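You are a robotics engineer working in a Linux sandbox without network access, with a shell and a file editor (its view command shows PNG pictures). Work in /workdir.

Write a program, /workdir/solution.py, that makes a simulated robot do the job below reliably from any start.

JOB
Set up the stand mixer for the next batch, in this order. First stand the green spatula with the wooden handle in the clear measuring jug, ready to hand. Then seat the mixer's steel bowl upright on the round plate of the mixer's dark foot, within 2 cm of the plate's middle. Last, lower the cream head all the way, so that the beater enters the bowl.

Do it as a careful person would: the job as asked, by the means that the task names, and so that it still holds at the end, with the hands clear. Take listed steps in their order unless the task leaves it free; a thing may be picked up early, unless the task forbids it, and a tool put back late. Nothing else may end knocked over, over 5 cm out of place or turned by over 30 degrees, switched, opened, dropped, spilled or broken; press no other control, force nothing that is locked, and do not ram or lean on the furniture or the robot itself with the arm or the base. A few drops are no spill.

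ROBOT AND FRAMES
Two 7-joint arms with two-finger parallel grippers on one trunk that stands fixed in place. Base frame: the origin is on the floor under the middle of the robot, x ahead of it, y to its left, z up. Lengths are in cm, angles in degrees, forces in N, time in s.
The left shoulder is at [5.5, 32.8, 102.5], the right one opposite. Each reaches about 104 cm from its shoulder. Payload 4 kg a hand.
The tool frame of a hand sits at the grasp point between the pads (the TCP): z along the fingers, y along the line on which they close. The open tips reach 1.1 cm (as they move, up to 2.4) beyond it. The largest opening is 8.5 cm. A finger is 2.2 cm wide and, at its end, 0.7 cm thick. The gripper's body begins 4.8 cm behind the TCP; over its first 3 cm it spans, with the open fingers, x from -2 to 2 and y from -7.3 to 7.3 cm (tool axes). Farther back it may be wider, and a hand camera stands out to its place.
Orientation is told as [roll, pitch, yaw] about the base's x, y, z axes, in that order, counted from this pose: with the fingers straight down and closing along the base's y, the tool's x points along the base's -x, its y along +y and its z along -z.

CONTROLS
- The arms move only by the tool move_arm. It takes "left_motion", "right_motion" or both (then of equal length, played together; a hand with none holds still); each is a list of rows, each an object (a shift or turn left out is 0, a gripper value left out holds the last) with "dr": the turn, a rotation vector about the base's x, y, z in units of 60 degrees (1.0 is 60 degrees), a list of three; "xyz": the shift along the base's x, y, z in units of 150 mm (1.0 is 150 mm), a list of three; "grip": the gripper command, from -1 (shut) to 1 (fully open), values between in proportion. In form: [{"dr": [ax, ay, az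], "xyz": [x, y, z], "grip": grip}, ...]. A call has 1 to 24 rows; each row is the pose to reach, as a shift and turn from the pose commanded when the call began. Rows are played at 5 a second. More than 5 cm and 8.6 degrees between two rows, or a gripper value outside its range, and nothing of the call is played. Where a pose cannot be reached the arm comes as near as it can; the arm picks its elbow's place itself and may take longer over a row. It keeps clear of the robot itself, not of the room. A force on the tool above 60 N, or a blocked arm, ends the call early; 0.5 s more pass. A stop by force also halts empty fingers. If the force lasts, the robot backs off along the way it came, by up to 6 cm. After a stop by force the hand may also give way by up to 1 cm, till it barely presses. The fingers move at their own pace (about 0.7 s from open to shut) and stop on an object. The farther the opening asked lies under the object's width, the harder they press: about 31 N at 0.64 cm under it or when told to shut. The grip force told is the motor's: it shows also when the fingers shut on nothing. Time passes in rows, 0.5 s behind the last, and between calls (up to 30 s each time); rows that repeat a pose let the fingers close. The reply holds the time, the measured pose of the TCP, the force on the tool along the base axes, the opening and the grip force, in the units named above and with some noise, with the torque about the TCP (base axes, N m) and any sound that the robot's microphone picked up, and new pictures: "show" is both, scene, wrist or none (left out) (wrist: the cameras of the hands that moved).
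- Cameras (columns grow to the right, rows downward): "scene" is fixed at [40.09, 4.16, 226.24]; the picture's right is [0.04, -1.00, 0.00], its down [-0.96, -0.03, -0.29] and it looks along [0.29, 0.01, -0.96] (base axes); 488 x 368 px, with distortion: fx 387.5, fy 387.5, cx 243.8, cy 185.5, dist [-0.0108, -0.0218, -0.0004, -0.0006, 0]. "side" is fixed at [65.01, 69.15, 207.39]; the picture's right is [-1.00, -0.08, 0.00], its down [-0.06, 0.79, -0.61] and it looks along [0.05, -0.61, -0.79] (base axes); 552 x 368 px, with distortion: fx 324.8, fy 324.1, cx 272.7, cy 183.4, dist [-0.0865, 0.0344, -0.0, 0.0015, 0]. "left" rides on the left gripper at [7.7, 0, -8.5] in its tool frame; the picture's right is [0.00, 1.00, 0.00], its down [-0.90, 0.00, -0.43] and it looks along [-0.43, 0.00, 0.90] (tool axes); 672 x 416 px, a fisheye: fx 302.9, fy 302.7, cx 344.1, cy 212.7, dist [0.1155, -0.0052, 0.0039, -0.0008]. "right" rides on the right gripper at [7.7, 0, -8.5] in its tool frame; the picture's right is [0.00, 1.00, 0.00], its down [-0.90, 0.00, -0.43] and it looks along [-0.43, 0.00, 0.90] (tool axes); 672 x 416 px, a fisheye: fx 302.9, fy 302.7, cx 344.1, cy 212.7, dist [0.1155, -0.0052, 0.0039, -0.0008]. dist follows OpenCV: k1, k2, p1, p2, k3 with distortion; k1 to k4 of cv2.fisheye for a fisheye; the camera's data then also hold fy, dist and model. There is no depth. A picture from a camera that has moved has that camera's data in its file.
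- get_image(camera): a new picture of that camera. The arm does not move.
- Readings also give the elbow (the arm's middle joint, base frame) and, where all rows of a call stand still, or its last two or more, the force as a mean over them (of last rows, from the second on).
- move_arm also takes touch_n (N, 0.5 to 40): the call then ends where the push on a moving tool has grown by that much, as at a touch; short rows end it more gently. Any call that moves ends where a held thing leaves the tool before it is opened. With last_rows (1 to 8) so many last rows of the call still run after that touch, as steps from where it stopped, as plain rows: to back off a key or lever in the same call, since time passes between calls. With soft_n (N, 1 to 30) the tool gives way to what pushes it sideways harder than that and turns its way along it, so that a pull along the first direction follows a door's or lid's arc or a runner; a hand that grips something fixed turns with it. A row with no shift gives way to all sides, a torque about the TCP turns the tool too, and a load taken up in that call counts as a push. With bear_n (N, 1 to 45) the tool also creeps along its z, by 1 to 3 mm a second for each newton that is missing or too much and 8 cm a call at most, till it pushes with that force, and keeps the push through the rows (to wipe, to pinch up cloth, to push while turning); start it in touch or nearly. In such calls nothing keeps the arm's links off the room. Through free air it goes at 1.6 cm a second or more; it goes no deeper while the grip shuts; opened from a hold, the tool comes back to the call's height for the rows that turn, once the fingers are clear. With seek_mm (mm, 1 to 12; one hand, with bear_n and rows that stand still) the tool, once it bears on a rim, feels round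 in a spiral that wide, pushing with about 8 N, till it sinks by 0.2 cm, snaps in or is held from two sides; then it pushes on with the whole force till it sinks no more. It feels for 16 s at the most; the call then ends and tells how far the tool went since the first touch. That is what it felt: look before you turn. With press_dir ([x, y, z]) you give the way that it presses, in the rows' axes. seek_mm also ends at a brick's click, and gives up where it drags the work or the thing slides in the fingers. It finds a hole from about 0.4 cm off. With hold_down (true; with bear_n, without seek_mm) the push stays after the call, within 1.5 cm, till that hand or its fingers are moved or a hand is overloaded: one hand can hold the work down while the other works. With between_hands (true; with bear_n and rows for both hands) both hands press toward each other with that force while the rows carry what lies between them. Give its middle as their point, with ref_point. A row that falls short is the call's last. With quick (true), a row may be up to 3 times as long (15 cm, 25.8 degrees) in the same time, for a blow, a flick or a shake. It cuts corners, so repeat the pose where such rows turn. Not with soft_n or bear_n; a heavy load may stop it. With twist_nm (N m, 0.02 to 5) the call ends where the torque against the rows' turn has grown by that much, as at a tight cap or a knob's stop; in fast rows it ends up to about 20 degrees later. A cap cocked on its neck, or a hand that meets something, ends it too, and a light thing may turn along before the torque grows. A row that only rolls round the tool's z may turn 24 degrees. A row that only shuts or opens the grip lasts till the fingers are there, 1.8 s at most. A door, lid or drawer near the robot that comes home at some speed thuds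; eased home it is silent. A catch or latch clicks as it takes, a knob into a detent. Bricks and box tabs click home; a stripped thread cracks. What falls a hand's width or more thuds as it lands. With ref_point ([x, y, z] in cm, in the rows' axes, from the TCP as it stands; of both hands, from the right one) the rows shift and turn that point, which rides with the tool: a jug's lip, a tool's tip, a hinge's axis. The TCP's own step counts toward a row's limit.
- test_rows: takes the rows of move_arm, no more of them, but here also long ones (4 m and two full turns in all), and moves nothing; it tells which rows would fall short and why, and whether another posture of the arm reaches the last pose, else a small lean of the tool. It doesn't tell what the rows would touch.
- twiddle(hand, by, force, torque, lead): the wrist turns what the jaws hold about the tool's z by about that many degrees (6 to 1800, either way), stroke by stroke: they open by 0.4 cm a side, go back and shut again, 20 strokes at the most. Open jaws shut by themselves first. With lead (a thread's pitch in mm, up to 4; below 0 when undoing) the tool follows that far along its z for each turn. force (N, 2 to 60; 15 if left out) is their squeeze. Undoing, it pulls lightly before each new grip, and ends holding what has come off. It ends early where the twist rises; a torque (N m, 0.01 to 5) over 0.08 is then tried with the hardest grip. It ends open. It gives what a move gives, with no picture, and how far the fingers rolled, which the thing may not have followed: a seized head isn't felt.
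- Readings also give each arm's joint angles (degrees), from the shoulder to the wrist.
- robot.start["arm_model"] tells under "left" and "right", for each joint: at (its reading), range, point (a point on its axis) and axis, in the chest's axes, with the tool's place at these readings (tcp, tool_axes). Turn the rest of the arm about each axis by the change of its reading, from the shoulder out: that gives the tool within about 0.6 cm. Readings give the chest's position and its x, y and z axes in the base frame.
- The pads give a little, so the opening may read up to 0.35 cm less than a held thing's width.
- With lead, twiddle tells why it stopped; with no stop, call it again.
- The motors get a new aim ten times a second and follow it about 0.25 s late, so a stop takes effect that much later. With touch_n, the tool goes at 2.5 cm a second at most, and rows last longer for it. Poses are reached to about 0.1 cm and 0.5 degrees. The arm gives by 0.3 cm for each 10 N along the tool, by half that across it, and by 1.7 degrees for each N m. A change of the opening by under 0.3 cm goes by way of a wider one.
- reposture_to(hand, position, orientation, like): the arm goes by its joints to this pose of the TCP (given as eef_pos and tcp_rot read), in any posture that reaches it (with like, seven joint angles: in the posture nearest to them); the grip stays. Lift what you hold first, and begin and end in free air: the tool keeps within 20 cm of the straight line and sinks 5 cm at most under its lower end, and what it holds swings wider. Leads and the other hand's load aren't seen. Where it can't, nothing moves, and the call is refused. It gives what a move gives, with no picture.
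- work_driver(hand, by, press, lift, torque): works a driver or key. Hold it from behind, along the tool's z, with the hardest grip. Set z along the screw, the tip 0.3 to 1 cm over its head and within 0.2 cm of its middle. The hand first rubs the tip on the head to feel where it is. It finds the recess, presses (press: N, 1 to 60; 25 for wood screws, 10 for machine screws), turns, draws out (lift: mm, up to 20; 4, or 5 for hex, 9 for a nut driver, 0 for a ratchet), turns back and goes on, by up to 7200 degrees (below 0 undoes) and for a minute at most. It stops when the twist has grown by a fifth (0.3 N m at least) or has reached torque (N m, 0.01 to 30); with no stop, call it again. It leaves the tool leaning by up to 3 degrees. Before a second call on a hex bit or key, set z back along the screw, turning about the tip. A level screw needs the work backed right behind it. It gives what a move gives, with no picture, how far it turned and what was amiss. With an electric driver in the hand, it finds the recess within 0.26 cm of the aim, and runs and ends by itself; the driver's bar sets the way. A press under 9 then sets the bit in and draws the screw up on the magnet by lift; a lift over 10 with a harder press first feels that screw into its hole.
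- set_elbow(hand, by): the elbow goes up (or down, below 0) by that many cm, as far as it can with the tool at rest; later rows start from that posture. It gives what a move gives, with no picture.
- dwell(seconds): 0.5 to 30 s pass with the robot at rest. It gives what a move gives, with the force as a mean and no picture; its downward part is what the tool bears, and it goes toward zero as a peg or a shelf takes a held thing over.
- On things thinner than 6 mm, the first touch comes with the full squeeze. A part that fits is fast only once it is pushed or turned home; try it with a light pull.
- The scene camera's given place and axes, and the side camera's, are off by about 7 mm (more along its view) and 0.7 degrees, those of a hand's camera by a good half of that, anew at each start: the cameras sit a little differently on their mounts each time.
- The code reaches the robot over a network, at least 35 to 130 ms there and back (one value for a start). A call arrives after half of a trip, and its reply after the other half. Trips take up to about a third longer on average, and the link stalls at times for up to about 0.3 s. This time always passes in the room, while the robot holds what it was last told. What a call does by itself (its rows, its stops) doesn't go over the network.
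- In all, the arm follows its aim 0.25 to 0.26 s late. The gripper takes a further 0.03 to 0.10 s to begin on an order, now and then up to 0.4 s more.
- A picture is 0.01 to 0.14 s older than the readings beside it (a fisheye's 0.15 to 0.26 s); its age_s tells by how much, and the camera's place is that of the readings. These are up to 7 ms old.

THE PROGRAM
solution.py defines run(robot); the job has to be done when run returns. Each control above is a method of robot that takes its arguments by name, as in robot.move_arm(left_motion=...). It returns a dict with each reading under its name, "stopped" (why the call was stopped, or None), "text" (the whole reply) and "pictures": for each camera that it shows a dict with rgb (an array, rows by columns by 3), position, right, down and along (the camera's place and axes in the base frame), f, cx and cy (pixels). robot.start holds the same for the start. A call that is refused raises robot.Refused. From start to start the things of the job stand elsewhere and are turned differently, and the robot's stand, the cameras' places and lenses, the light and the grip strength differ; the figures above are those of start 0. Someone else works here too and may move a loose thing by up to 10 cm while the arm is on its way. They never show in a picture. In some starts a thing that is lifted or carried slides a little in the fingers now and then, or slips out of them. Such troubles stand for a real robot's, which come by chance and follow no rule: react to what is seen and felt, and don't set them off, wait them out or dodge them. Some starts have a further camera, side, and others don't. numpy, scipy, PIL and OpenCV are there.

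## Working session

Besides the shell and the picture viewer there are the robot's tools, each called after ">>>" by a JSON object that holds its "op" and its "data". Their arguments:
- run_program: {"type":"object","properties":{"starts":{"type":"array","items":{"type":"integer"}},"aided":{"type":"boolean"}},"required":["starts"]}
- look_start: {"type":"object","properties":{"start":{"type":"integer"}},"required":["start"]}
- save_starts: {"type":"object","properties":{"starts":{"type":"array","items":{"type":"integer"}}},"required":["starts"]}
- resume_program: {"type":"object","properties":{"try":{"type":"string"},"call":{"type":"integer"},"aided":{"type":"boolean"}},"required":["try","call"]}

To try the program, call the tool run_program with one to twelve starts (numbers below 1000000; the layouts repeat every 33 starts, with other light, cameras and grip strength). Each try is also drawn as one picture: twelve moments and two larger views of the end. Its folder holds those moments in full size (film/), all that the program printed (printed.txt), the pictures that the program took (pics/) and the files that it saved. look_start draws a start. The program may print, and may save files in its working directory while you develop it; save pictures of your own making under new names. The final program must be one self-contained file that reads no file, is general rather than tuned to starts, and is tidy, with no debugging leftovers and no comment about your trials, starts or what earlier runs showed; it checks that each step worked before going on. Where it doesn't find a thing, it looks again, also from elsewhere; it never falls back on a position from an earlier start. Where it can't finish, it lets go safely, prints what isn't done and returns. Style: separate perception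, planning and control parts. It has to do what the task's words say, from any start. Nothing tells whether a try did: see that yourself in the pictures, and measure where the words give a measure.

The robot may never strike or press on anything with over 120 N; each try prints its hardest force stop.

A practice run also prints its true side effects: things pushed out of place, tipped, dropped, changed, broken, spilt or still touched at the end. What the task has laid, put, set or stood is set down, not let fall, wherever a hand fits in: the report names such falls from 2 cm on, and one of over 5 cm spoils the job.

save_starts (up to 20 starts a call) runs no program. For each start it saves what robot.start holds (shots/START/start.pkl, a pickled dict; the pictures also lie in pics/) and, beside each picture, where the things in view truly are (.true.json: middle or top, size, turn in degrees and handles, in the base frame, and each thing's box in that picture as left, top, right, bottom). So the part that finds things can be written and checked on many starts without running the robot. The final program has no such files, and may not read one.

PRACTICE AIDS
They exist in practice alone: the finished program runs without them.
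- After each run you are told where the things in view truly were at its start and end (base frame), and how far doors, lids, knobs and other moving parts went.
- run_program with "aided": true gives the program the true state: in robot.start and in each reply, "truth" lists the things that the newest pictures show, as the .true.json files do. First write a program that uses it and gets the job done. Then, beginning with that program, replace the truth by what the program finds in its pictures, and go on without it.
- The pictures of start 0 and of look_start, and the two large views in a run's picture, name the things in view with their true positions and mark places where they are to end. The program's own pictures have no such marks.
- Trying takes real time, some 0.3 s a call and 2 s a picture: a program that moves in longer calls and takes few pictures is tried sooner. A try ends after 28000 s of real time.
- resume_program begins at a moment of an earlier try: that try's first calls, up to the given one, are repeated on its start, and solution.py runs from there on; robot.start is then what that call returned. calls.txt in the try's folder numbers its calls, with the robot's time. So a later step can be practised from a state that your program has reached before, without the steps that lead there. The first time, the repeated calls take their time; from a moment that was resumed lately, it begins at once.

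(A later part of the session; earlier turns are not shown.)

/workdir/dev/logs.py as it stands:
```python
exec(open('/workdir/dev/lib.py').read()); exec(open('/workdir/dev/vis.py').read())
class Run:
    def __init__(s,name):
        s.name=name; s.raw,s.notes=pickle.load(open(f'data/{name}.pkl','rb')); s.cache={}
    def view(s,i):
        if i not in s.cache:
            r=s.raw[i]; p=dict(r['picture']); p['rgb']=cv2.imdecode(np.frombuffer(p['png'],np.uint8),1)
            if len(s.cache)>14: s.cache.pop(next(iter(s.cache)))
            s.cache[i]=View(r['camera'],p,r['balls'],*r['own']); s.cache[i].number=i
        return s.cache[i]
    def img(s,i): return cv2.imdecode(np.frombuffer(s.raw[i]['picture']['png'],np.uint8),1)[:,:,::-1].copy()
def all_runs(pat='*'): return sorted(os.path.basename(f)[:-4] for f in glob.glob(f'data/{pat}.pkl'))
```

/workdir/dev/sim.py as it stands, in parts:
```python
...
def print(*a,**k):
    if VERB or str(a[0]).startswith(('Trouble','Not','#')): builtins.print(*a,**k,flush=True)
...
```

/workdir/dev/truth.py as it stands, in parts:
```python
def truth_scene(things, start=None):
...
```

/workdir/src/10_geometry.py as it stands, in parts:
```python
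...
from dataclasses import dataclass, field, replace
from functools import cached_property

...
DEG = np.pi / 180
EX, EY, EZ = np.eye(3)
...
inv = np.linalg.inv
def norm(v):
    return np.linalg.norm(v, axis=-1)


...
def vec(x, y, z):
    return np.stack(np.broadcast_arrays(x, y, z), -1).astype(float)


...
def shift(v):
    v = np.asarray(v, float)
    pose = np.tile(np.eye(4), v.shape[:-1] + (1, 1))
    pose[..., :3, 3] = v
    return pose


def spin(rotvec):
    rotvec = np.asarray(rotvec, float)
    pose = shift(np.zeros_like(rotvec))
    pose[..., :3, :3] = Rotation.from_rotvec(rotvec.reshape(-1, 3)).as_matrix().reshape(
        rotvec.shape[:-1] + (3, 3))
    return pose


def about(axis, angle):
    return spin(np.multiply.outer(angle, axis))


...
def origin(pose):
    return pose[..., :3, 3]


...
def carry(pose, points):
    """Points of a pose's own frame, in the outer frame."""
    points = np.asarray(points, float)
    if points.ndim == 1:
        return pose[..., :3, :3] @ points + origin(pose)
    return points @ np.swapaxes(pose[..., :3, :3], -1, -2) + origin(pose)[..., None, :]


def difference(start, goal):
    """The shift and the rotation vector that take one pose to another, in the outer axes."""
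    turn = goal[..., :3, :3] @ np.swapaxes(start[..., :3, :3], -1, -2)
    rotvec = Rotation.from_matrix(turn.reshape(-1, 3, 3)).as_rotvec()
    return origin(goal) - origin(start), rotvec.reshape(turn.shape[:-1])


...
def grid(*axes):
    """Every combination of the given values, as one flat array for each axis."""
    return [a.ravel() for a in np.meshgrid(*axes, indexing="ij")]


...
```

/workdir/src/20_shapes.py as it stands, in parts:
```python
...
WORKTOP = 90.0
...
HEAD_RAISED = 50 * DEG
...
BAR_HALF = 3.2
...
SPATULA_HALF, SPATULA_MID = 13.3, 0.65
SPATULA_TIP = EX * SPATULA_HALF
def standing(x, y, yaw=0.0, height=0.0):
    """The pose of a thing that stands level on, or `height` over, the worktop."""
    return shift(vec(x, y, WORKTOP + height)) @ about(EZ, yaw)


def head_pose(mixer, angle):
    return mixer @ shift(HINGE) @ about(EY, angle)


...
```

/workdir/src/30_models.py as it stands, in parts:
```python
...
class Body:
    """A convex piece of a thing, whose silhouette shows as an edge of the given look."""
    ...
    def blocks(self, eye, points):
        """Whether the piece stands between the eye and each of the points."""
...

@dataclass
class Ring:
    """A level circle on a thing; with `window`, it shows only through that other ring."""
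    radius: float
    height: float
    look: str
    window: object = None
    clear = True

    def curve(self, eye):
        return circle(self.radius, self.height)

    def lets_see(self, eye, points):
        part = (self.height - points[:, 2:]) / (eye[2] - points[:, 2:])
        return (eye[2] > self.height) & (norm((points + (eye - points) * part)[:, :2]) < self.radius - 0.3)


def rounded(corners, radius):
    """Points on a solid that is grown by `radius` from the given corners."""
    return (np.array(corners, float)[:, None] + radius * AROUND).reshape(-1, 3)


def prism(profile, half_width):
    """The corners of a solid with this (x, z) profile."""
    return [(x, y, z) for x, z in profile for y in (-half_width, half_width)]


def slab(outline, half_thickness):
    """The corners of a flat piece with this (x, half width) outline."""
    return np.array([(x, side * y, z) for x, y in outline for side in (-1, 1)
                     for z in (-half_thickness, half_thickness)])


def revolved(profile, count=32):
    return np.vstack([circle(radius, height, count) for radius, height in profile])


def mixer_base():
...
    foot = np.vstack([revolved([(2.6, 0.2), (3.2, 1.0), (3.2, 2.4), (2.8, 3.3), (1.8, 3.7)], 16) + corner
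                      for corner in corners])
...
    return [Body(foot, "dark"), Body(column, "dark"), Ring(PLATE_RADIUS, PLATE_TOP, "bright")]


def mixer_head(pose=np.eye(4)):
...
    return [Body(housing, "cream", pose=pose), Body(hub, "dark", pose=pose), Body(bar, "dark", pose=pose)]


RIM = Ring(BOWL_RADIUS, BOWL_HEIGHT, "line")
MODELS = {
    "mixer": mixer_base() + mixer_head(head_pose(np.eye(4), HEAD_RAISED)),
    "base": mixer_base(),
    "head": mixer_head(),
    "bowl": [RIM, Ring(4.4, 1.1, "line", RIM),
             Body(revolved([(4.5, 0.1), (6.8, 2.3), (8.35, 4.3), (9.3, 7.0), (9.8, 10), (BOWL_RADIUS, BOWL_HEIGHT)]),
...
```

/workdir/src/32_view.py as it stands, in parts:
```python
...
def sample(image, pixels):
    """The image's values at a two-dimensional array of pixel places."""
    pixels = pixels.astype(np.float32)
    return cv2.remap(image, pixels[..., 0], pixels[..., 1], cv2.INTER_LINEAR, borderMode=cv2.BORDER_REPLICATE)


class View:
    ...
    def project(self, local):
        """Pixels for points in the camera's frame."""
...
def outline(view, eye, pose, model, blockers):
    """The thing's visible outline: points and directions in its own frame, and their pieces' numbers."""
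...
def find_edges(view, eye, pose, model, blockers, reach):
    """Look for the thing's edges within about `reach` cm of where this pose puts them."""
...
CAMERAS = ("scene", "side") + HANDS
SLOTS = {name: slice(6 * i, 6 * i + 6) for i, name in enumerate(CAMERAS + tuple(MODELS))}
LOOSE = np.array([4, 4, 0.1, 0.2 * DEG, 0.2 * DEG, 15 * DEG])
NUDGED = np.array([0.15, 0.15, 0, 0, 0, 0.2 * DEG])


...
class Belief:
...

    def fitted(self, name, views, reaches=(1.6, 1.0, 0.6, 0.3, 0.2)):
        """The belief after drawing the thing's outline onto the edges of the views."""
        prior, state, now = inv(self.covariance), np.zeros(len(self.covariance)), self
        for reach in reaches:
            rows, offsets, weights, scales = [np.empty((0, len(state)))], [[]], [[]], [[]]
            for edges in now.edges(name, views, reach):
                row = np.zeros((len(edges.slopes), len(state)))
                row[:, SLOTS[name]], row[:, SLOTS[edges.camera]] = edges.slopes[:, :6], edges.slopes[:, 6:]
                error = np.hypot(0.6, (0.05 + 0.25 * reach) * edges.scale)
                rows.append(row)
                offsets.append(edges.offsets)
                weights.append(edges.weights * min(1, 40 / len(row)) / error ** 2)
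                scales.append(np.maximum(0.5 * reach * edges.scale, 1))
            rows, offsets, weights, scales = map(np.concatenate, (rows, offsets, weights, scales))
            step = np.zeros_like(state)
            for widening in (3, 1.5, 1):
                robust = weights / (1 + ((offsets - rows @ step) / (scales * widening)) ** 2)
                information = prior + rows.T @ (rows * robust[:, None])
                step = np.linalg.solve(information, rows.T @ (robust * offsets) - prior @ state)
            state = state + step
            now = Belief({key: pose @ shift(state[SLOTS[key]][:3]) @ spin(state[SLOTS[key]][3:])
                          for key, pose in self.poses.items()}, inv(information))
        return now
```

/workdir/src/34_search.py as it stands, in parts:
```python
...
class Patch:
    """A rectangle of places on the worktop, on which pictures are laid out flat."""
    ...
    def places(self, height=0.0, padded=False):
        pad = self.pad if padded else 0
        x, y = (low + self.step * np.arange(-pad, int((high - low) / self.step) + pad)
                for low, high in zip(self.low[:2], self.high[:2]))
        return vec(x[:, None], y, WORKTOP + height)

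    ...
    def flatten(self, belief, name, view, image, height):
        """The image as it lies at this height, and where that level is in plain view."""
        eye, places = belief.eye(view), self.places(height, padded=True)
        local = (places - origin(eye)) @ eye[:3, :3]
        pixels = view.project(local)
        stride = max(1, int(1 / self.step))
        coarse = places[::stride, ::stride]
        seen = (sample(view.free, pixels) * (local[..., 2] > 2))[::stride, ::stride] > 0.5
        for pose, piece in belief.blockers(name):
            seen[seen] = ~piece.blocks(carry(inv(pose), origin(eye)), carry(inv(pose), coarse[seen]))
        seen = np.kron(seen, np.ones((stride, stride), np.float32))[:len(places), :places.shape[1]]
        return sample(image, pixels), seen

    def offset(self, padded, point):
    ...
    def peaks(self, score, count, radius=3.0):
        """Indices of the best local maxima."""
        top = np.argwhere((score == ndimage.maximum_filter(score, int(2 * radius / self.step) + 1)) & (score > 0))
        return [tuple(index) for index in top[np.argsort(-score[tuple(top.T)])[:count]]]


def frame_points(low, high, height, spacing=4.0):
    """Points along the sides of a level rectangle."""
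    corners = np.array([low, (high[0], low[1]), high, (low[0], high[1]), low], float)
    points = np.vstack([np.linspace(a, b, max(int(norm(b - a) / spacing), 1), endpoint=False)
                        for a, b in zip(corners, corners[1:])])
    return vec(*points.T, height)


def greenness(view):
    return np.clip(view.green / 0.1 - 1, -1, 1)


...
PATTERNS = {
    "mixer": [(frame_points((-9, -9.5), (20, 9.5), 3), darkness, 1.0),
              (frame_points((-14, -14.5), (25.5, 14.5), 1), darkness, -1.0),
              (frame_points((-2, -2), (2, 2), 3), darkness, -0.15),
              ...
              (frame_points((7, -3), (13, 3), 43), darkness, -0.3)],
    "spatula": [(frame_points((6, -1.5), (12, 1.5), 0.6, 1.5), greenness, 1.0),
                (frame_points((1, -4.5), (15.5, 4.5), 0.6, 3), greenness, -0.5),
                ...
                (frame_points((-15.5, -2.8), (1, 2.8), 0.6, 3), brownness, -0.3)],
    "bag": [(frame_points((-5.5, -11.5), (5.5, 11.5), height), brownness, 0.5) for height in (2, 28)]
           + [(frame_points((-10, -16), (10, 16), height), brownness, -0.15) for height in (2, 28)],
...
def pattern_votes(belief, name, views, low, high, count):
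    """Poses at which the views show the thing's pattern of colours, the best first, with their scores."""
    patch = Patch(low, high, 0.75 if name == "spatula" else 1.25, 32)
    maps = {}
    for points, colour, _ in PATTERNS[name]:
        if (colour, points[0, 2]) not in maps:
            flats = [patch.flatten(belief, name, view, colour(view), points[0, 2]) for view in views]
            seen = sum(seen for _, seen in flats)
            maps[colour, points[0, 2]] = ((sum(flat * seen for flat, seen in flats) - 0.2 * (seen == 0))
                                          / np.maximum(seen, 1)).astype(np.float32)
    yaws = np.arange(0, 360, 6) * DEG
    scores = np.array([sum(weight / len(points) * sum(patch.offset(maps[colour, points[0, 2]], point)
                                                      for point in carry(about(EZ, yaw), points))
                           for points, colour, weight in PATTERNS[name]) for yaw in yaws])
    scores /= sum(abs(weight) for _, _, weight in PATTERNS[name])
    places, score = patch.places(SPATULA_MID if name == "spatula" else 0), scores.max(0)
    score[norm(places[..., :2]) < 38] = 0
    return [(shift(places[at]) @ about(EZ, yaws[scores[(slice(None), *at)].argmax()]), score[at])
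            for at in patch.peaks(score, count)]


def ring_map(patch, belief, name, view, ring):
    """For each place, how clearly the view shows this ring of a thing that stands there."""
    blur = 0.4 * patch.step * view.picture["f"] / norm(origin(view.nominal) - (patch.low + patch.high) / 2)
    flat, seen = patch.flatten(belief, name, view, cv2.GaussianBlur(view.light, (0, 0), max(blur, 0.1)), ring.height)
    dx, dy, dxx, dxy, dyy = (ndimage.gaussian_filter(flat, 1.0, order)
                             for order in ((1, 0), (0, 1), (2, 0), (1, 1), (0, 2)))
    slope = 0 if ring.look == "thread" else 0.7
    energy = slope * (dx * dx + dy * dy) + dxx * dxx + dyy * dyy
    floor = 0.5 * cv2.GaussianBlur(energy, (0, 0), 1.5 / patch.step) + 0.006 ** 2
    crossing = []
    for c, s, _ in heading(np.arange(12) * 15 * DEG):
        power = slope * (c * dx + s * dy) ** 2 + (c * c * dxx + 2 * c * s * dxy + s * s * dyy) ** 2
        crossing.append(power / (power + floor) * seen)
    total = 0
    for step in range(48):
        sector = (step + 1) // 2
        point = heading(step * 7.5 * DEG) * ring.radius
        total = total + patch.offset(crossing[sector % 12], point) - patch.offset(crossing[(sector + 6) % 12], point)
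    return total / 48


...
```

View /workdir/dev/t.png

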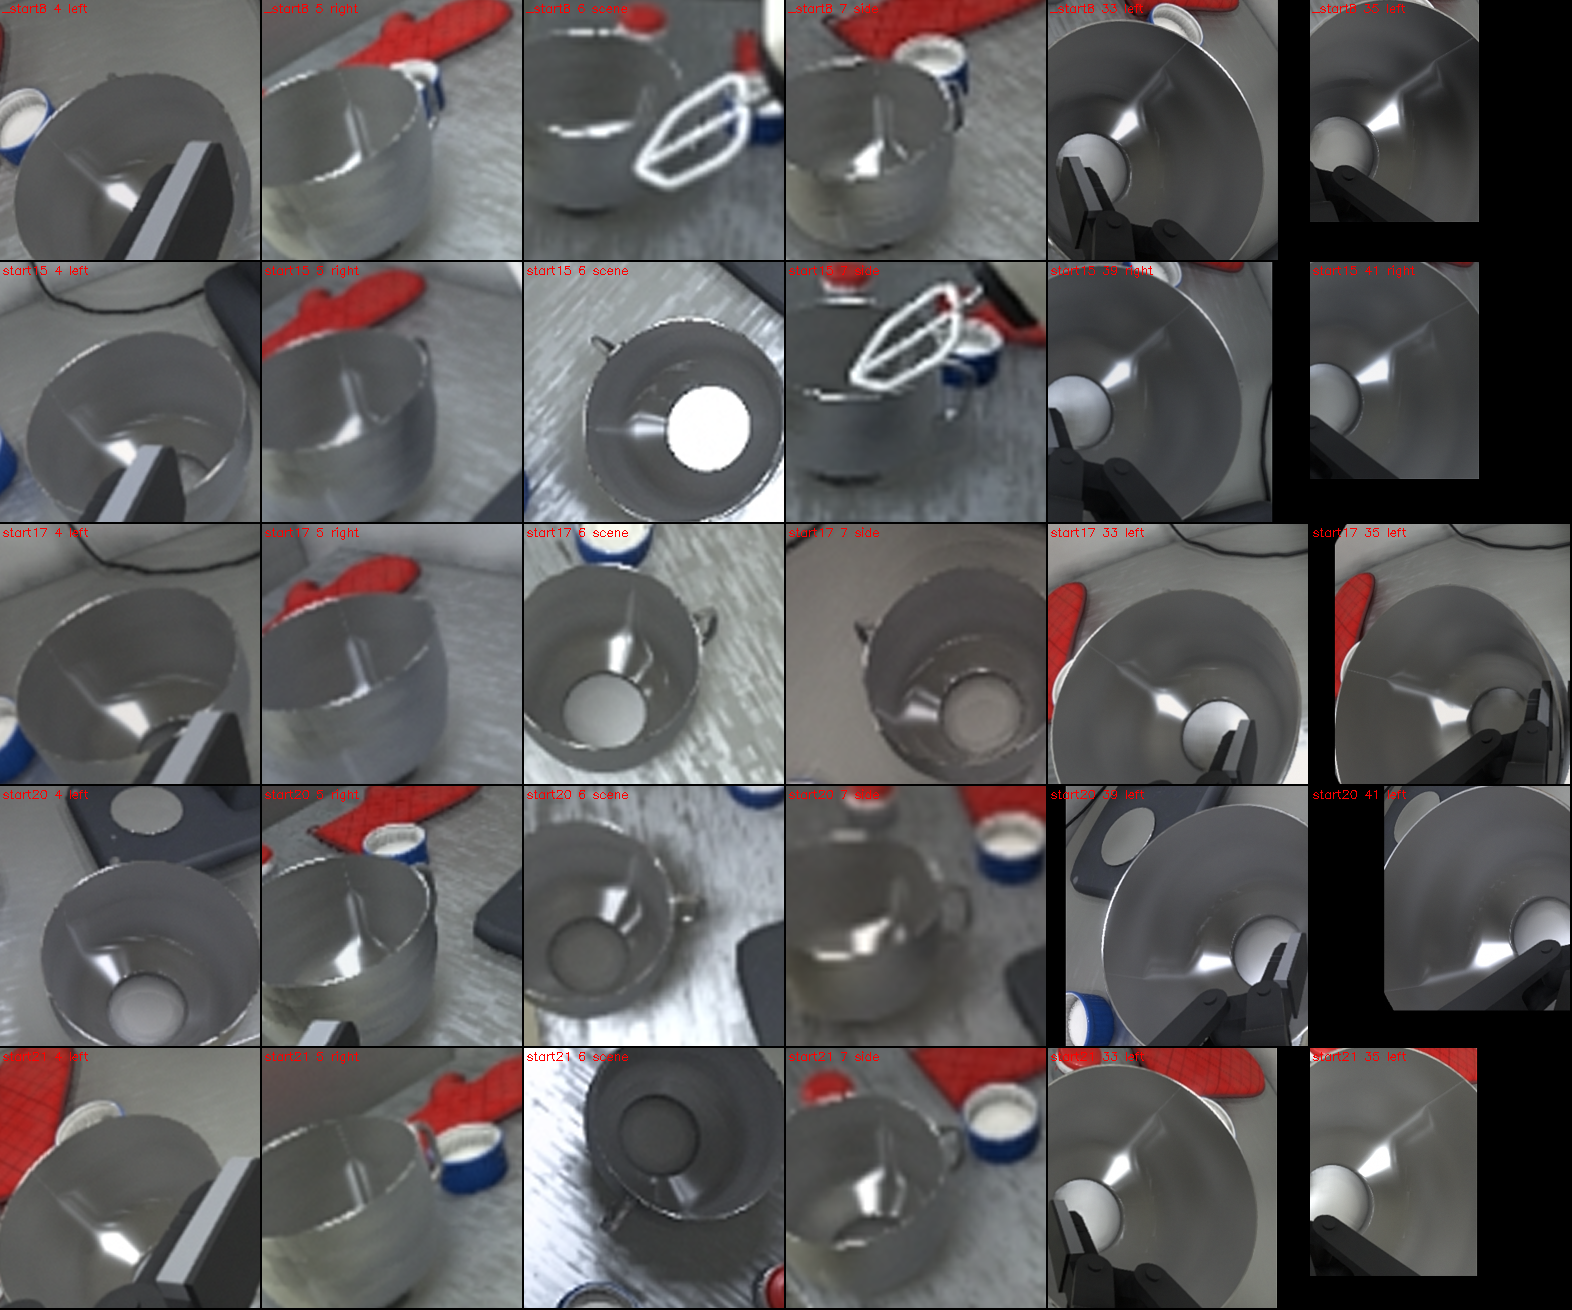

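```bash
cd /workdir; python3 - <<'EOF'
p='src/30_models.py'; s=open(p).read()
a=s.index("def mixer_base():"); b=s.index("RIM = Ring(")
s=s[:a]+'''@cache
def mixer_model(head_angle):
    corners = [(x, y, 0) for x in (-7.05, 20.8) for y in (-9.1, 9.1)]
    foot = np.vstack([revolved([(2.6, 0.2), (3.2, 1.0), (3.2, 2.4), (2.8, 3.3), (1.8, 3.7)], 16) + corner
                      for corner in corners])
    column = rounded(prism([(13.75, 2), (21.2, 2), (21.2, 21.9), (13.75, 21.9)], 4.4), 1.0)
    housing = rounded(prism([(1.4, 1), (-26.6, 1), (-26.6, 6.3), (-21.2, 10.85), (1.4, 10.85)], 5.2), 1.0)
    hub = revolved([(4.25, -2.3), (4.25, -0.1)], 24) - EX * 20.65
    bar = rounded([BAR - EY * BAR_HALF, BAR + EY * BAR_HALF], 0.5)
    head = head_pose(np.eye(4), head_angle)
    return [Body(foot, "dark"), Body(column, "dark"), Ring(PLATE_RADIUS, PLATE_TOP, "bright"),
            Body(housing, "cream", pose=head), Body(hub, "dark", pose=head), Body(bar, "dark", pose=head)]


HEAD_PIECES = slice(3, None)
'''+s[b:]
s=s.replace('''    "mixer": mixer_base() + mixer_head(head_pose(np.eye(4), HEAD_RAISED)),
    "base": mixer_base(),
    "head": mixer_head(),
''','''    "mixer": mixer_model(HEAD_RAISED),
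''')
open(p,'w').write(s)
p='src/10_geometry.py'; s=open(p).read()
s=s.replace("import cached_property","import cache, cached_property")
open(p,'w').write(s)

p='src/32_view.py'; s=open(p).read()
a=s.index("@dataclass\nclass Belief:")
s=s[:a]+'''@dataclass
class Belief:
    """The poses of the things and the errors of the cameras' mounts, with their joint covariance."""
    poses: dict
    covariance: np.ndarray
    head_angle: float = HEAD_RAISED

    @classmethod
    def initial(cls):
        fixed, riding = [0.6, 0.6, 1.4] + [0.6 * DEG] * 3, [0.35, 0.35, 0.8] + [0.4 * DEG] * 3
        spreads = np.concatenate([fixed, fixed, riding, riding] + [LOOSE] * len(MODELS))
        return cls({camera: np.eye(4) for camera in CAMERAS}, np.diag(spreads ** 2))

    def eye(self, view):
        return view.nominal @ self.poses[view.camera]

    def model(self, name):
        return mixer_model(self.head_angle) if name == "mixer" else MODELS.get(name, [])

    def placing(self, name, pose, spread=LOOSE, pivot=None):
        """The belief with this thing put anew, loose by `spread` in its own frame or the pivot's."""
        lever = np.eye(4) if pivot is None else inv(pose) @ pivot
        turn = lever[:3, :3]
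        mapping = np.block([[turn, np.cross(origin(lever), turn.T).T], [np.zeros((3, 3)), turn]])
        covariance, slot = self.covariance.copy(), SLOTS[name]
        covariance[slot], covariance[:, slot] = 0, 0
        covariance[slot, slot] = mapping @ np.diag(np.square(spread)) @ mapping.T
        return replace(self, poses={**self.poses, name: pose}, covariance=covariance)

    def loosened(self, name):
        """The belief with a little more play for this thing and the cameras, so that it never sets hard."""
        play = np.zeros(len(self.covariance))
        play[:6 * len(CAMERAS)], play[SLOTS[name]] = np.tile(DRIFT, len(CAMERAS)), NUDGED
        return replace(self, covariance=self.covariance + np.diag(play ** 2))

    def without(self, name):
        return replace(self, poses={key: pose for key, pose in self.poses.items() if key != name})

    def blockers(self, name):
        return [(pose, piece) for other, pose in self.poses.items() if other != name
                for piece in self.model(other) if not piece.clear]

    def sees(self, name, view, points):
        """The pixels of these points of the named thing, and whether each is in plain view."""
        eye = self.eye(view)
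        local = (points - origin(eye)) @ eye[:3, :3]
        pixels = view.project(local)
        seen = (sample(view.free, pixels) > 0.5) & (local[..., 2] > 2)
        for pose, piece in self.blockers(name):
            seen[seen] = ~piece.blocks(carry(inv(pose), origin(eye)), carry(inv(pose), points[seen]))
        return pixels, seen

    def edges(self, name, views, reach):
        found = [find_edges(view, self.eye(view), self.poses[name], self.model(name), self.blockers(name), reach)
                 for view in views]
        return [edges for edges in found if edges]

    def support(self, name, views):
        """From about 0 to 1: how well the views' edges bear out the thing's outline. Near views count most."""
        found = self.edges(name, views, 0.2)
        weights = [min(len(edges.scale) / 60, 1) * np.median(edges.scale).clip(1, 8) for edges in found]
        return np.dot(weights, [edges.support.mean() for edges in found]) / (sum(weights) + 1)

'''+s[s.index("    def fitted(self"):]
s=s.replace('''            now = Belief({key: pose @ shift(state[SLOTS[key]][:3]) @ spin(state[SLOTS[key]][3:])
                          for key, pose in self.poses.items()}, inv(information))''','''            now = Belief({key: pose @ shift(state[SLOTS[key]][:3]) @ spin(state[SLOTS[key]][3:])
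                          for key, pose in self.poses.items()}, inv(information), self.head_angle)''')
s=s.replace("NUDGED = np.array([0.15, 0.15, 0, 0, 0, 0.2 * DEG])","NUDGED = np.array([0.15, 0.15, 0, 0, 0, 0.2 * DEG])\nDRIFT = np.array([0.03] * 3 + [0.03 * DEG] * 3)")
open(p,'w').write(s)

p='src/34_search.py'; s=open(p).read()
s=s.replace('''        local = (places - origin(eye)) @ eye[:3, :3]
        pixels = view.project(local)
        stride = max(1, int(1 / self.step))
        coarse = places[::stride, ::stride]
        seen = (sample(view.free, pixels) * (local[..., 2] > 2))[::stride, ::stride] > 0.5
        for pose, piece in belief.blockers(name):
            seen[seen] = ~piece.blocks(carry(inv(pose), origin(eye)), carry(inv(pose), coarse[seen]))
        seen = np.kron(seen, np.ones((stride, stride), np.float32))[:len(places), :places.shape[1]]
        return sample(image, pixels), seen
''','''        stride = max(1, int(1.3 / self.step))
        seen = np.kron(belief.sees(name, view, places[::stride, ::stride])[1], np.ones((stride, stride), np.float32))
        return sample(image, view.project((places - origin(eye)) @ eye[:3, :3])), seen[:len(places), :places.shape[1]]
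''')
a=s.index('    "spatula": [(frame_points'); b=s.index('    "bag": [(frame_points')
s=s[:a]+s[b:]
s=s.replace('Patch(low, high, 0.75 if name == "spatula" else 1.25, 32)','Patch(low, high, 1.25, 32)').replace('patch.places(SPATULA_MID if name == "spatula" else 0)','patch.places()')
s=s.replace("frame_points((-9, -9.5), (20, 9.5), 3)","frame_points((-8.5, -10), (21, 10), 3)").replace("frame_points((-14, -14.5), (25.5, 14.5), 1)","frame_points((-13.5, -15), (27, 15), 1)")
s=s.replace('''def ring_map(''','''BLADE_MIDDLE = EX * 9
SPATULA_PATTERN = [(frame_points((6, -1.5), (12, 1.5), 0, 2), greenness, 1.0),
                   (frame_points((1, -4.5), (15.5, 4.5), 0, 5), greenness, -0.5),
                   (vec(np.arange(-12, 2.5, 2), 0, 0), brownness, 0.8),
                   (frame_points((-15.5, -2.8), (1, 2.8), 0, 5), brownness, -0.3)]


def spatula_match(belief, views, poses):
    """From -1 to 1 for each pose: how well the views show the spatula's colours there."""
    total = 0
    for points, colour, weight in SPATULA_PATTERN:
        sights = [belief.sees("spatula", view, carry(poses, points)) for view in views]
        shown = sum(sample(colour(view), pixels) * seen for view, (pixels, seen) in zip(views, sights))
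        total = total + weight * (shown / (sum(seen for _, seen in sights) + 0.3)).mean(1)
    return total / sum(abs(weight) for _, _, weight in SPATULA_PATTERN)


def spatula_votes(belief, name, views, low, high, count):
    """Poses of the spatula, lying or leaning, with its blade at the greenest spots; the best first."""
    patch, heights = Patch(low, high, 1.3, 0), [SPATULA_MID] + ([2.5, 4.5, 7, 10] if len(views) > 1 else [])
    green = []
    for height in heights:
        flats = [patch.flatten(belief, name, view, greenness(view), height) for view in views]
        mean = sum((flat + 0.7) * seen for flat, seen in flats) / (sum(seen for _, seen in flats) + 1)
        green.append(ndimage.uniform_filter(mean, 3))
    green, votes = np.array(green), []
    for at in patch.peaks(green.max(0), count + 2, 5):
        place = patch.places(heights[green[(slice(None), *at)].argmax()], padded=True)[at]
        x, y, yaw = grid(*[np.arange(-2, 2.1, 1)] * 2, np.arange(0, 360, 6) * DEG)
        flat = standing(place[0] + x, place[1] + y, yaw, SPATULA_MID) @ shift(-BLADE_MIDDLE)
        yaw, dip, move = grid(np.arange(0, 360, 8) * DEG, np.radians([-10, 0, 10, 22, 35, 48, 60, 70]), np.arange(7))
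        moves = np.r_[np.zeros((1, 3)), np.eye(3), -np.eye(3)] * 1.3
        free = shift(place + moves[move]) @ about(EZ, yaw) @ about(EY, dip) @ shift(-BLADE_MIDDLE)
        free = free[carry(free, np.outer([-1, 1], SPATULA_TIP))[..., 2].min(1) > WORKTOP - 1]
        for poses, handicap in ((flat, 0), (free, 0.05))[:len(heights)]:
            match = spatula_match(belief, views, poses) - handicap
            votes.append((poses[match.argmax()], match.max()))
    return sorted(votes, key=lambda vote: -vote[1])[:count]


def ring_map(''')
open(p,'w').write(s)
EOF
cat > dev/f1.py <<'EOF'
# global search quality on the survey views
exec(open('/workdir/dev/logs.py').read())
def T(r,i): return truth_scene(list(r.raw[i]['truth'].values()))
LOW,HIGH=vec(-20,-125,90),vec(115,125,90)
for name in all_runs(sys.argv[1]):
    r=Run(name); vs=r.notes[1][1]; sc=T(r,vs[-1])
    views=[r.view(i) for i in vs if r.raw[i]['camera'] not in sys.argv[2:]]
    v=r.view(0); e=v.nominal; hit=origin(e)+e[:3,2]*(100-e[2,3])/e[2,2]
    b=Belief.initial(); out=f'{name} aim {(hit-origin(sc.mixer))[:2].round()} '
    for n,f in(('mixer',pattern_votes),('bowl',ring_votes),('spatula',spatula_votes)):
        t=time.time(); c=f(b,n,views,LOW,HIGH,3); t=time.time()-t; res=[]
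        for pose,vote in c:
            bb=b.placing(n,pose).fitted(n,views); d=difference(getattr(sc,n),bb.poses[n])
            res.append((bb.support(n,views),vote,norm(d[0]),norm(d[1])/DEG if n!='bowl' else 0,bb))
        b=max(res,key=lambda x:x[0])[4]
        out+=f'\n    {n} {t:.1f}s '+' | '.join('s%.2f v%.2f e%.2f %.1f'%x[:4] for x in res)
    print(out,flush=True)
EOF
export OMP_NUM_THREADS=1; python3 dev/f1.py '011*' side > /tmp/s1.txt 2>&1 & python3 dev/f1.py '00*' side > /tmp/s2.txt 2>&1; wait; cat /tmp/s1.txt /tmp/s2.txt
```

```text
011_start10 aim [-13.  36.] 
    mixer 0.1s s0.56 v0.66 e0.20 0.3 | s0.08 v0.47 e16.52 49.9 | s0.08 v0.46 e28.94 122.5
    bowl 0.6s s0.50 v1.00 e0.65 0.0 | s0.51 v1.00 e0.65 0.0 | s0.50 v1.00 e0.65 0.0
    spatula 0.7s s0.54 v0.73 e0.48 0.1 | s0.55 v0.65 e0.48 0.1 | s0.04 v0.05 e107.22 21.2
011_start14 aim [ 2. -3.] 
    mixer 0.1s s0.56 v0.68 e0.49 0.3 | s0.25 v0.55 e14.05 179.9 | s0.14 v0.48 e25.79 179.8
    bowl 0.5s s0.54 v1.32 e0.43 0.0 | s0.54 v1.32 e0.42 0.0 | s0.07 v0.84 e19.73 0.0
    spatula 2.0s s0.64 v0.87 e0.37 0.8 | s0.64 v0.86 e0.38 0.8 | s0.64 v0.85 e0.38 0.8
011_start15 aim [ -5. -13.] 
    mixer 0.1s s0.53 v0.67 e0.42 0.1 | s0.19 v0.56 e13.46 179.8 | s0.09 v0.46 e30.98 177.9
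    bowl 0.5s s0.52 v1.35 e0.26 0.0 | s0.53 v1.35 e0.27 0.0 | s0.02 v0.73 e27.15 0.0
    spatula 2.0s s0.59 v0.87 e0.51 0.1 | s0.59 v0.87 e0.50 0.1 | s0.59 v0.87 e0.51 0.1
011_start16 aim [-12.   3.] 
    mixer 0.1s s0.60 v0.59 e0.26 0.1 | s0.26 v0.58 e13.60 179.6 | s0.17 v0.50 e11.01 179.3
    bowl 0.5s s0.51 v1.22 e0.23 0.0 | s0.51 v1.22 e0.24 0.0 | s0.08 v0.73 e19.81 0.0
    spatula 1.5s s0.55 v0.68 e0.17 0.2 | s0.55 v0.66 e0.57 0.2 | s0.19 v0.36 e96.69 175.0
011_start17 aim [-14.   7.] 
    mixer 0.1s s0.55 v0.63 e0.35 0.2 | s0.20 v0.52 e13.68 179.9 | s0.12 v0.48 e29.88 180.0
    bowl 0.5s s0.52 v1.18 e0.25 0.0 | s0.52 v1.18 e0.26 0.0 | s0.03 v0.89 e59.21 0.0
    spatula 1.9s s0.66 v0.87 e0.23 0.6 | s0.66 v0.87 e0.24 0.6 | s0.66 v0.87 e0.23 0.6
011_start18 aim [-16.  -3.] 
    mixer 0.1s s0.22 v0.56 e13.32 179.8 | s0.56 v0.56 e0.23 0.0 | s0.16 v0.49 e18.42 179.2
    bowl 0.5s s0.53 v1.30 e0.19 0.0 | s0.54 v1.30 e0.18 0.0 | s0.04 v0.70 e75.53 0.0
    spatula 1.8s s0.58 v0.75 e0.07 0.3 | s0.58 v0.66 e0.49 0.2 | s0.18 v0.36 e95.50 166.7
011_start19 aim [-10.  -2.] 
    mixer 0.1s s0.59 v0.56 e0.45 0.1 | s0.25 v0.53 e13.92 179.9 | s0.03 v0.53 e105.20 170.1
    bowl 0.5s s0.54 v1.28 e0.41 0.0 | s0.54 v1.28 e0.41 0.0 | s0.54 v1.28 e0.42 0.0
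    spatula 1.5s s0.55 v0.77 e0.37 0.1 | s0.55 v0.69 e0.38 0.1 | s0.15 v0.37 e63.26 169.7
011_start20 aim [-20. -17.] 
    mixer 0.1s s0.54 v0.67 e0.24 0.3 | s0.16 v0.52 e13.60 179.5 | s0.10 v0.49 e17.54 90.5
    bowl 0.5s s0.53 v1.36 e0.21 0.0 | s0.52 v1.36 e0.20 0.0 | s0.52 v1.36 e0.22 0.0
    spatula 1.2s s0.54 v0.69 e0.51 0.8 | s0.54 v0.66 e0.51 0.8 | s0.13 v0.09 e18.34 12.4
011_start21 aim [-14.  -1.] 
    mixer 0.1s s0.54 v0.57 e0.30 0.2 | s0.20 v0.52 e13.52 179.8 | s0.03 v0.46 e123.23 97.0
    bowl 0.5s s0.55 v1.15 e0.16 0.0 | s0.06 v0.66 e93.69 0.0 | s0.06 v0.66 e93.43 0.0
    spatula 1.8s s0.58 v0.77 e0.38 0.2 | s0.45 v0.62 e1.56 11.0 | s0.16 v0.31 e102.15 3.3
011_start22 aim [-12.  -1.] 
    mixer 0.2s s0.56 v0.61 e0.48 0.3 | s0.20 v0.58 e14.29 179.5 | s0.02 v0.51 e101.38 98.5
    bowl 0.5s s0.57 v1.31 e0.43 0.0 | s0.56 v1.31 e0.44 0.0 | s0.57 v1.31 e0.42 0.0
    spatula 1.6s s0.58 v0.75 e0.43 0.8 | s0.58 v0.69 e0.43 0.8 | s0.15 v0.37 e96.05 12.0
011_start8 aim [-16.  19.] 
    mixer 0.1s s0.57 v0.74 e0.32 0.1 | s0.22 v0.60 e13.30 179.9 | s0.09 v0.49 e27.34 179.8
    bowl 0.5s s0.50 v0.81 e0.43 0.0 | s0.49 v0.81 e0.40 0.0 | s0.02 v0.59 e30.42 0.0
    spatula 1.7s s0.64 v0.80 e0.32 0.0 | s0.65 v0.72 e0.63 0.1 | s0.16 v0.38 e77.50 10.3
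011_start9 aim [-12.  -4.] 
    mixer 0.1s s0.23 v0.53 e14.45 179.7 | s0.49 v0.51 e0.88 0.2 | s0.58 v0.51 e0.56 0.2
    bowl 0.5s s0.54 v1.31 e0.39 0.0 | s0.54 v1.31 e0.37 0.0 | s0.54 v1.31 e0.39 0.0
    spatula 1.5s s0.58 v0.72 e0.28 0.2 | s0.58 v0.65 e0.28 0.2 | s0.16 v0.35 e90.39 14.2
008_start0 aim [1. 1.] 
    mixer 0.1s s0.56 v0.69 e0.35 0.1 | s0.17 v0.59 e11.55 179.3 | s0.22 v0.55 e15.46 179.4
    bowl 0.6s s0.49 v1.26 e0.31 0.0 | s0.07 v0.80 e19.79 0.0 | s0.05 v0.63 e79.85 0.0
    spatula 1.7s s0.63 v0.82 e0.48 0.5 | s0.59 v0.67 e1.45 0.4 | s0.20 v0.36 e82.17 175.0
009_start1 aim [-13.   3.] 
    mixer 0.1s s0.57 v0.61 e0.13 0.1 | s0.58 v0.60 e0.16 0.1 | s0.22 v0.52 e13.81 179.8
    bowl 0.5s s0.51 v1.10 e0.10 0.0 | s0.51 v1.10 e0.10 0.0 | s0.51 v1.10 e0.10 0.0
    spatula 1.9s s0.60 v0.74 e0.11 0.7 | s0.60 v0.65 e0.11 0.7 | s0.16 v0.37 e90.62 172.0
009_start2 aim [-9. -2.] 
    mixer 0.1s s0.59 v0.57 e0.24 0.2 | s0.59 v0.56 e0.22 0.2 | s0.25 v0.54 e14.53 179.3
    bowl 0.5s s0.51 v1.37 e0.24 0.0 | s0.51 v1.37 e0.25 0.0 | s0.51 v1.37 e0.25 0.0
    spatula 1.7s s0.60 v0.83 e0.11 0.2 | s0.60 v0.76 e0.12 0.2 | s0.21 v0.38 e81.08 131.0
009_start3 aim [  1. -16.] 
    mixer 0.1s s0.55 v0.67 e0.09 0.2 | s0.19 v0.55 e13.36 179.9 | s0.10 v0.47 e27.16 179.5
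    bowl 0.5s s0.51 v1.28 e0.23 0.0 | s0.50 v1.28 e0.22 0.0 | s0.05 v0.63 e17.41 0.0
    spatula 2.1s s0.61 v0.87 e0.36 1.0 | s0.61 v0.87 e0.37 1.0 | s0.61 v0.87 e0.37 1.0
009_start4 aim [-14.   4.] 
    mixer 0.1s s0.54 v0.52 e0.47 0.2 | s0.21 v0.52 e12.99 179.9 | s0.04 v0.46 e101.91 96.9
    bowl 0.5s s0.52 v1.29 e0.46 0.0 | s0.53 v1.29 e0.46 0.0 | s0.52 v1.29 e0.45 0.0
    spatula 2.1s s0.63 v0.85 e0.61 0.3 | s0.63 v0.84 e0.62 0.3 | s0.63 v0.84 e0.62 0.3
009_start5 aim [-11.  -1.] 
    mixer 0.1s s0.56 v0.53 e0.50 0.1 | s0.56 v0.53 e0.47 0.1 | s0.24 v0.52 e14.12 179.8
    bowl 0.5s s0.56 v1.34 e0.51 0.0 | s0.55 v1.34 e0.50 0.0 | s0.05 v0.70 e76.44 0.0
    spatula 1.7s s0.61 v0.77 e0.45 0.1 | s0.60 v0.71 e0.49 0.1 | s0.20 v0.36 e88.83 170.1
009_start6 aim [ -8. -10.] 
    mixer 0.1s s0.55 v0.61 e0.33 0.2 | s0.16 v0.51 e13.44 179.5 | s0.07 v0.47 e29.45 177.7
    bowl 0.5s s0.56 v1.34 e0.24 0.0 | s0.56 v1.34 e0.23 0.0 | s0.57 v1.34 e0.23 0.0
    spatula 2.0s s0.64 v0.86 e0.48 0.3 | s0.63 v0.76 e0.49 0.3 | s0.19 v0.36 e78.57 97.0
```

```bash
cd /workdir; ls; ls src dev data; wc -l src/*.py; cat src/10_geometry.py src/20_shapes.py
```

```text
data
dev
pics
runs
shots
solution.py
src
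start0
data:
008_start0.pkl
009_start1.pkl
009_start2.pkl
009_start3.pkl
009_start4.pkl
009_start5.pkl
009_start6.pkl
010_start10.pkl
010_start11.pkl
010_start12.pkl
010_start13.pkl
010_start14.pkl
010_start7.pkl
010_start8.pkl
010_start9.pkl
011_start10.pkl
011_start14.pkl
011_start15.pkl
011_start16.pkl
011_start17.pkl
011_start18.pkl
011_start19.pkl
011_start20.pkl
011_start21.pkl
011_start22.pkl
011_start8.pkl
011_start9.pkl

dev:
aided.py
b1.py
b2.py
b3.py
base.py
build.sh
cal.py
cam.py
crop.py
ex1.py
ex2.py
ex3.py
ex4.py
ex5.py
ex6.py
f1.py
g1.py
g2.py
g3.py
g4.py
k1.py
k2.py
kin0.py
lib.py
logger.py
logs.py
m0.png
m1.png
m2.png
m3.png
m_scene.png
m_side.png
mont.py
o1.py
p1.py
q1.py
q2.py
res.py
room.py
sim.py
summ.py
t.png
t2.png
t3.png
tile.py
truth.py
v1.py
v2.py
vis.py
why.py

src:
10_geometry.py
20_shapes.py
30_models.py
32_view.py
34_search.py
40_kinematics.py
50_motion.py
55_plans.py
60_control.py
70_job.py
  126 src/10_geometry.py
   51 src/20_shapes.py
  112 src/30_models.py
  265 src/32_view.py
  196 src/34_search.py
  254 src/40_kinematics.py
  147 src/50_motion.py
  247 src/55_plans.py
  120 src/60_control.py
  424 src/70_job.py
 1942 total
"""Set up the stand mixer: spatula into the jug, bowl onto the plate, head down.

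The file has five parts: geometry, the shapes of the things, perception, planning and control;
the job at the end ties them together. Lengths are in cm and angles in radians. A pose is a
4 x 4 matrix in the base frame, and most helpers also take stacks of poses.
"""
import itertools
import warnings
from contextlib import suppress
from dataclasses import dataclass, field, replace
from functools import cache, cached_property

import cv2
import numpy as np
from scipy import ndimage, optimize
from scipy.sparse.csgraph import dijkstra
from scipy.spatial import ConvexHull, cKDTree
from scipy.spatial.transform import Rotation

# ======================================================================================
# Geometry
# ======================================================================================

DEG = np.pi / 180
EX, EY, EZ = np.eye(3)
HANDS = ("left", "right")
inv = np.linalg.inv


def norm(v):
    return np.linalg.norm(v, axis=-1)


def unit(v):
    return v / (norm(v)[..., None] + 1e-12)


def vec(x, y, z):
    return np.stack(np.broadcast_arrays(x, y, z), -1).astype(float)


def heading(angle):
    return vec(np.cos(angle), np.sin(angle), 0)


def bearing(v):
    return np.arctan2(v[..., 1], v[..., 0])


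def wrapped(angle):
    return (angle + np.pi) % (2 * np.pi) - np.pi


def shift(v):
    v = np.asarray(v, float)
    pose = np.tile(np.eye(4), v.shape[:-1] + (1, 1))
    pose[..., :3, 3] = v
    return pose


def spin(rotvec):
    rotvec = np.asarray(rotvec, float)
    pose = shift(np.zeros_like(rotvec))
    pose[..., :3, :3] = Rotation.from_rotvec(rotvec.reshape(-1, 3)).as_matrix().reshape(
        rotvec.shape[:-1] + (3, 3))
    return pose


def about(axis, angle):
    return spin(np.multiply.outer(angle, axis))


def frame(place, z, x):
    """The pose at `place` whose z axis is `z` and whose x axis leans toward `x`."""
    place, z, x = np.broadcast_arrays(place, unit(z), x)
    y = unit(np.cross(z, x))
    pose = shift(place)
    pose[..., :3, :3] = np.stack([np.cross(y, z), y, z], -1)
    return pose


def origin(pose):
    return pose[..., :3, 3]


def yaw_of(pose):
    return bearing(pose[..., :3, 0])


def carry(pose, points):
    """Points of a pose's own frame, in the outer frame."""
    points = np.asarray(points, float)
    if points.ndim == 1:
        return pose[..., :3, :3] @ points + origin(pose)
    return points @ np.swapaxes(pose[..., :3, :3], -1, -2) + origin(pose)[..., None, :]


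def difference(start, goal):
    """The shift and the rotation vector that take one pose to another, in the outer axes."""
    turn = goal[..., :3, :3] @ np.swapaxes(start[..., :3, :3], -1, -2)
    rotvec = Rotation.from_matrix(turn.reshape(-1, 3, 3)).as_rotvec()
    return origin(goal) - origin(start), rotvec.reshape(turn.shape[:-1])


def nudged(pose, move, rotvec):
    """The pose shifted, and turned about its own origin, in the outer axes."""
    return shift(origin(pose) + move) @ spin(rotvec) @ shift(-origin(pose)) @ pose


def between(start, goal, part):
    move, rotvec = difference(start, goal)
    return nudged(start, move * part, rotvec * part)


def apart(a, b):
    """The distance between two places, seen from above."""
    return norm((a - b)[..., :2])


def grid(*axes):
    """Every combination of the given values, as one flat array for each axis."""
    return [a.ravel() for a in np.meshgrid(*axes, indexing="ij")]


def circle(radius, height, count=48):
    return heading(np.linspace(0, 2 * np.pi, count + 1)) * radius + EZ * height


# ======================================================================================
# Shapes of the things
# ======================================================================================

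WORKTOP = 90.0

# Mixer: the origin is on the worktop under the plate's middle, x points to the column.
PLATE_RADIUS, PLATE_TOP = 5.5, 4.05
HINGE = vec(20.5, 0, 23.2)
HEAD_RAISED = 50 * DEG
# Head: the origin is on the hinge, with the mixer's axes when it is down.
BAR = vec(-30.2, 0, 5.7)
BAR_HALF = 3.2

# Bowl and jug: the origin is under the middle, x points to the handle.
BOWL_RADIUS, BOWL_HEIGHT = 9.9, 15.1
BOWL_MIDDLE = EX * 0.7      # between its axis and the middle of its outline with the handle
JUG_RADIUS, JUG_HEIGHT = 5.85, 14.6
JUG_RING, JUG_FLOOR = 4.05, 0.45

# Spatula: the origin is in its middle, x points to the blade's tip, z out of its flat side.
SPATULA_HALF, SPATULA_MID = 13.3, 0.65
SPATULA_TIP = EX * SPATULA_HALF


def standing(x, y, yaw=0.0, height=0.0):
    """The pose of a thing that stands level on, or `height` over, the worktop."""
    return shift(vec(x, y, WORKTOP + height)) @ about(EZ, yaw)


def head_pose(mixer, angle):
    return mixer @ shift(HINGE) @ about(EY, angle)


def off_centre(bowl, mixer):
    return apart(carry(bowl, BOWL_MIDDLE), origin(mixer))


@dataclass
class Scene:
    """What is known of the workplace. None stands for a thing that hasn't been found."""
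    mixer: np.ndarray = None
    head_angle: float = HEAD_RAISED
    bowl: np.ndarray = None
    jug: np.ndarray = None
    jug_handles: np.ndarray = field(default_factory=lambda: np.arange(0, 360, 20) * DEG)
    spatula: np.ndarray = None
    bag: np.ndarray = None
    edge: np.ndarray = None     # on the worktop's front edge, x pointing across the worktop
```

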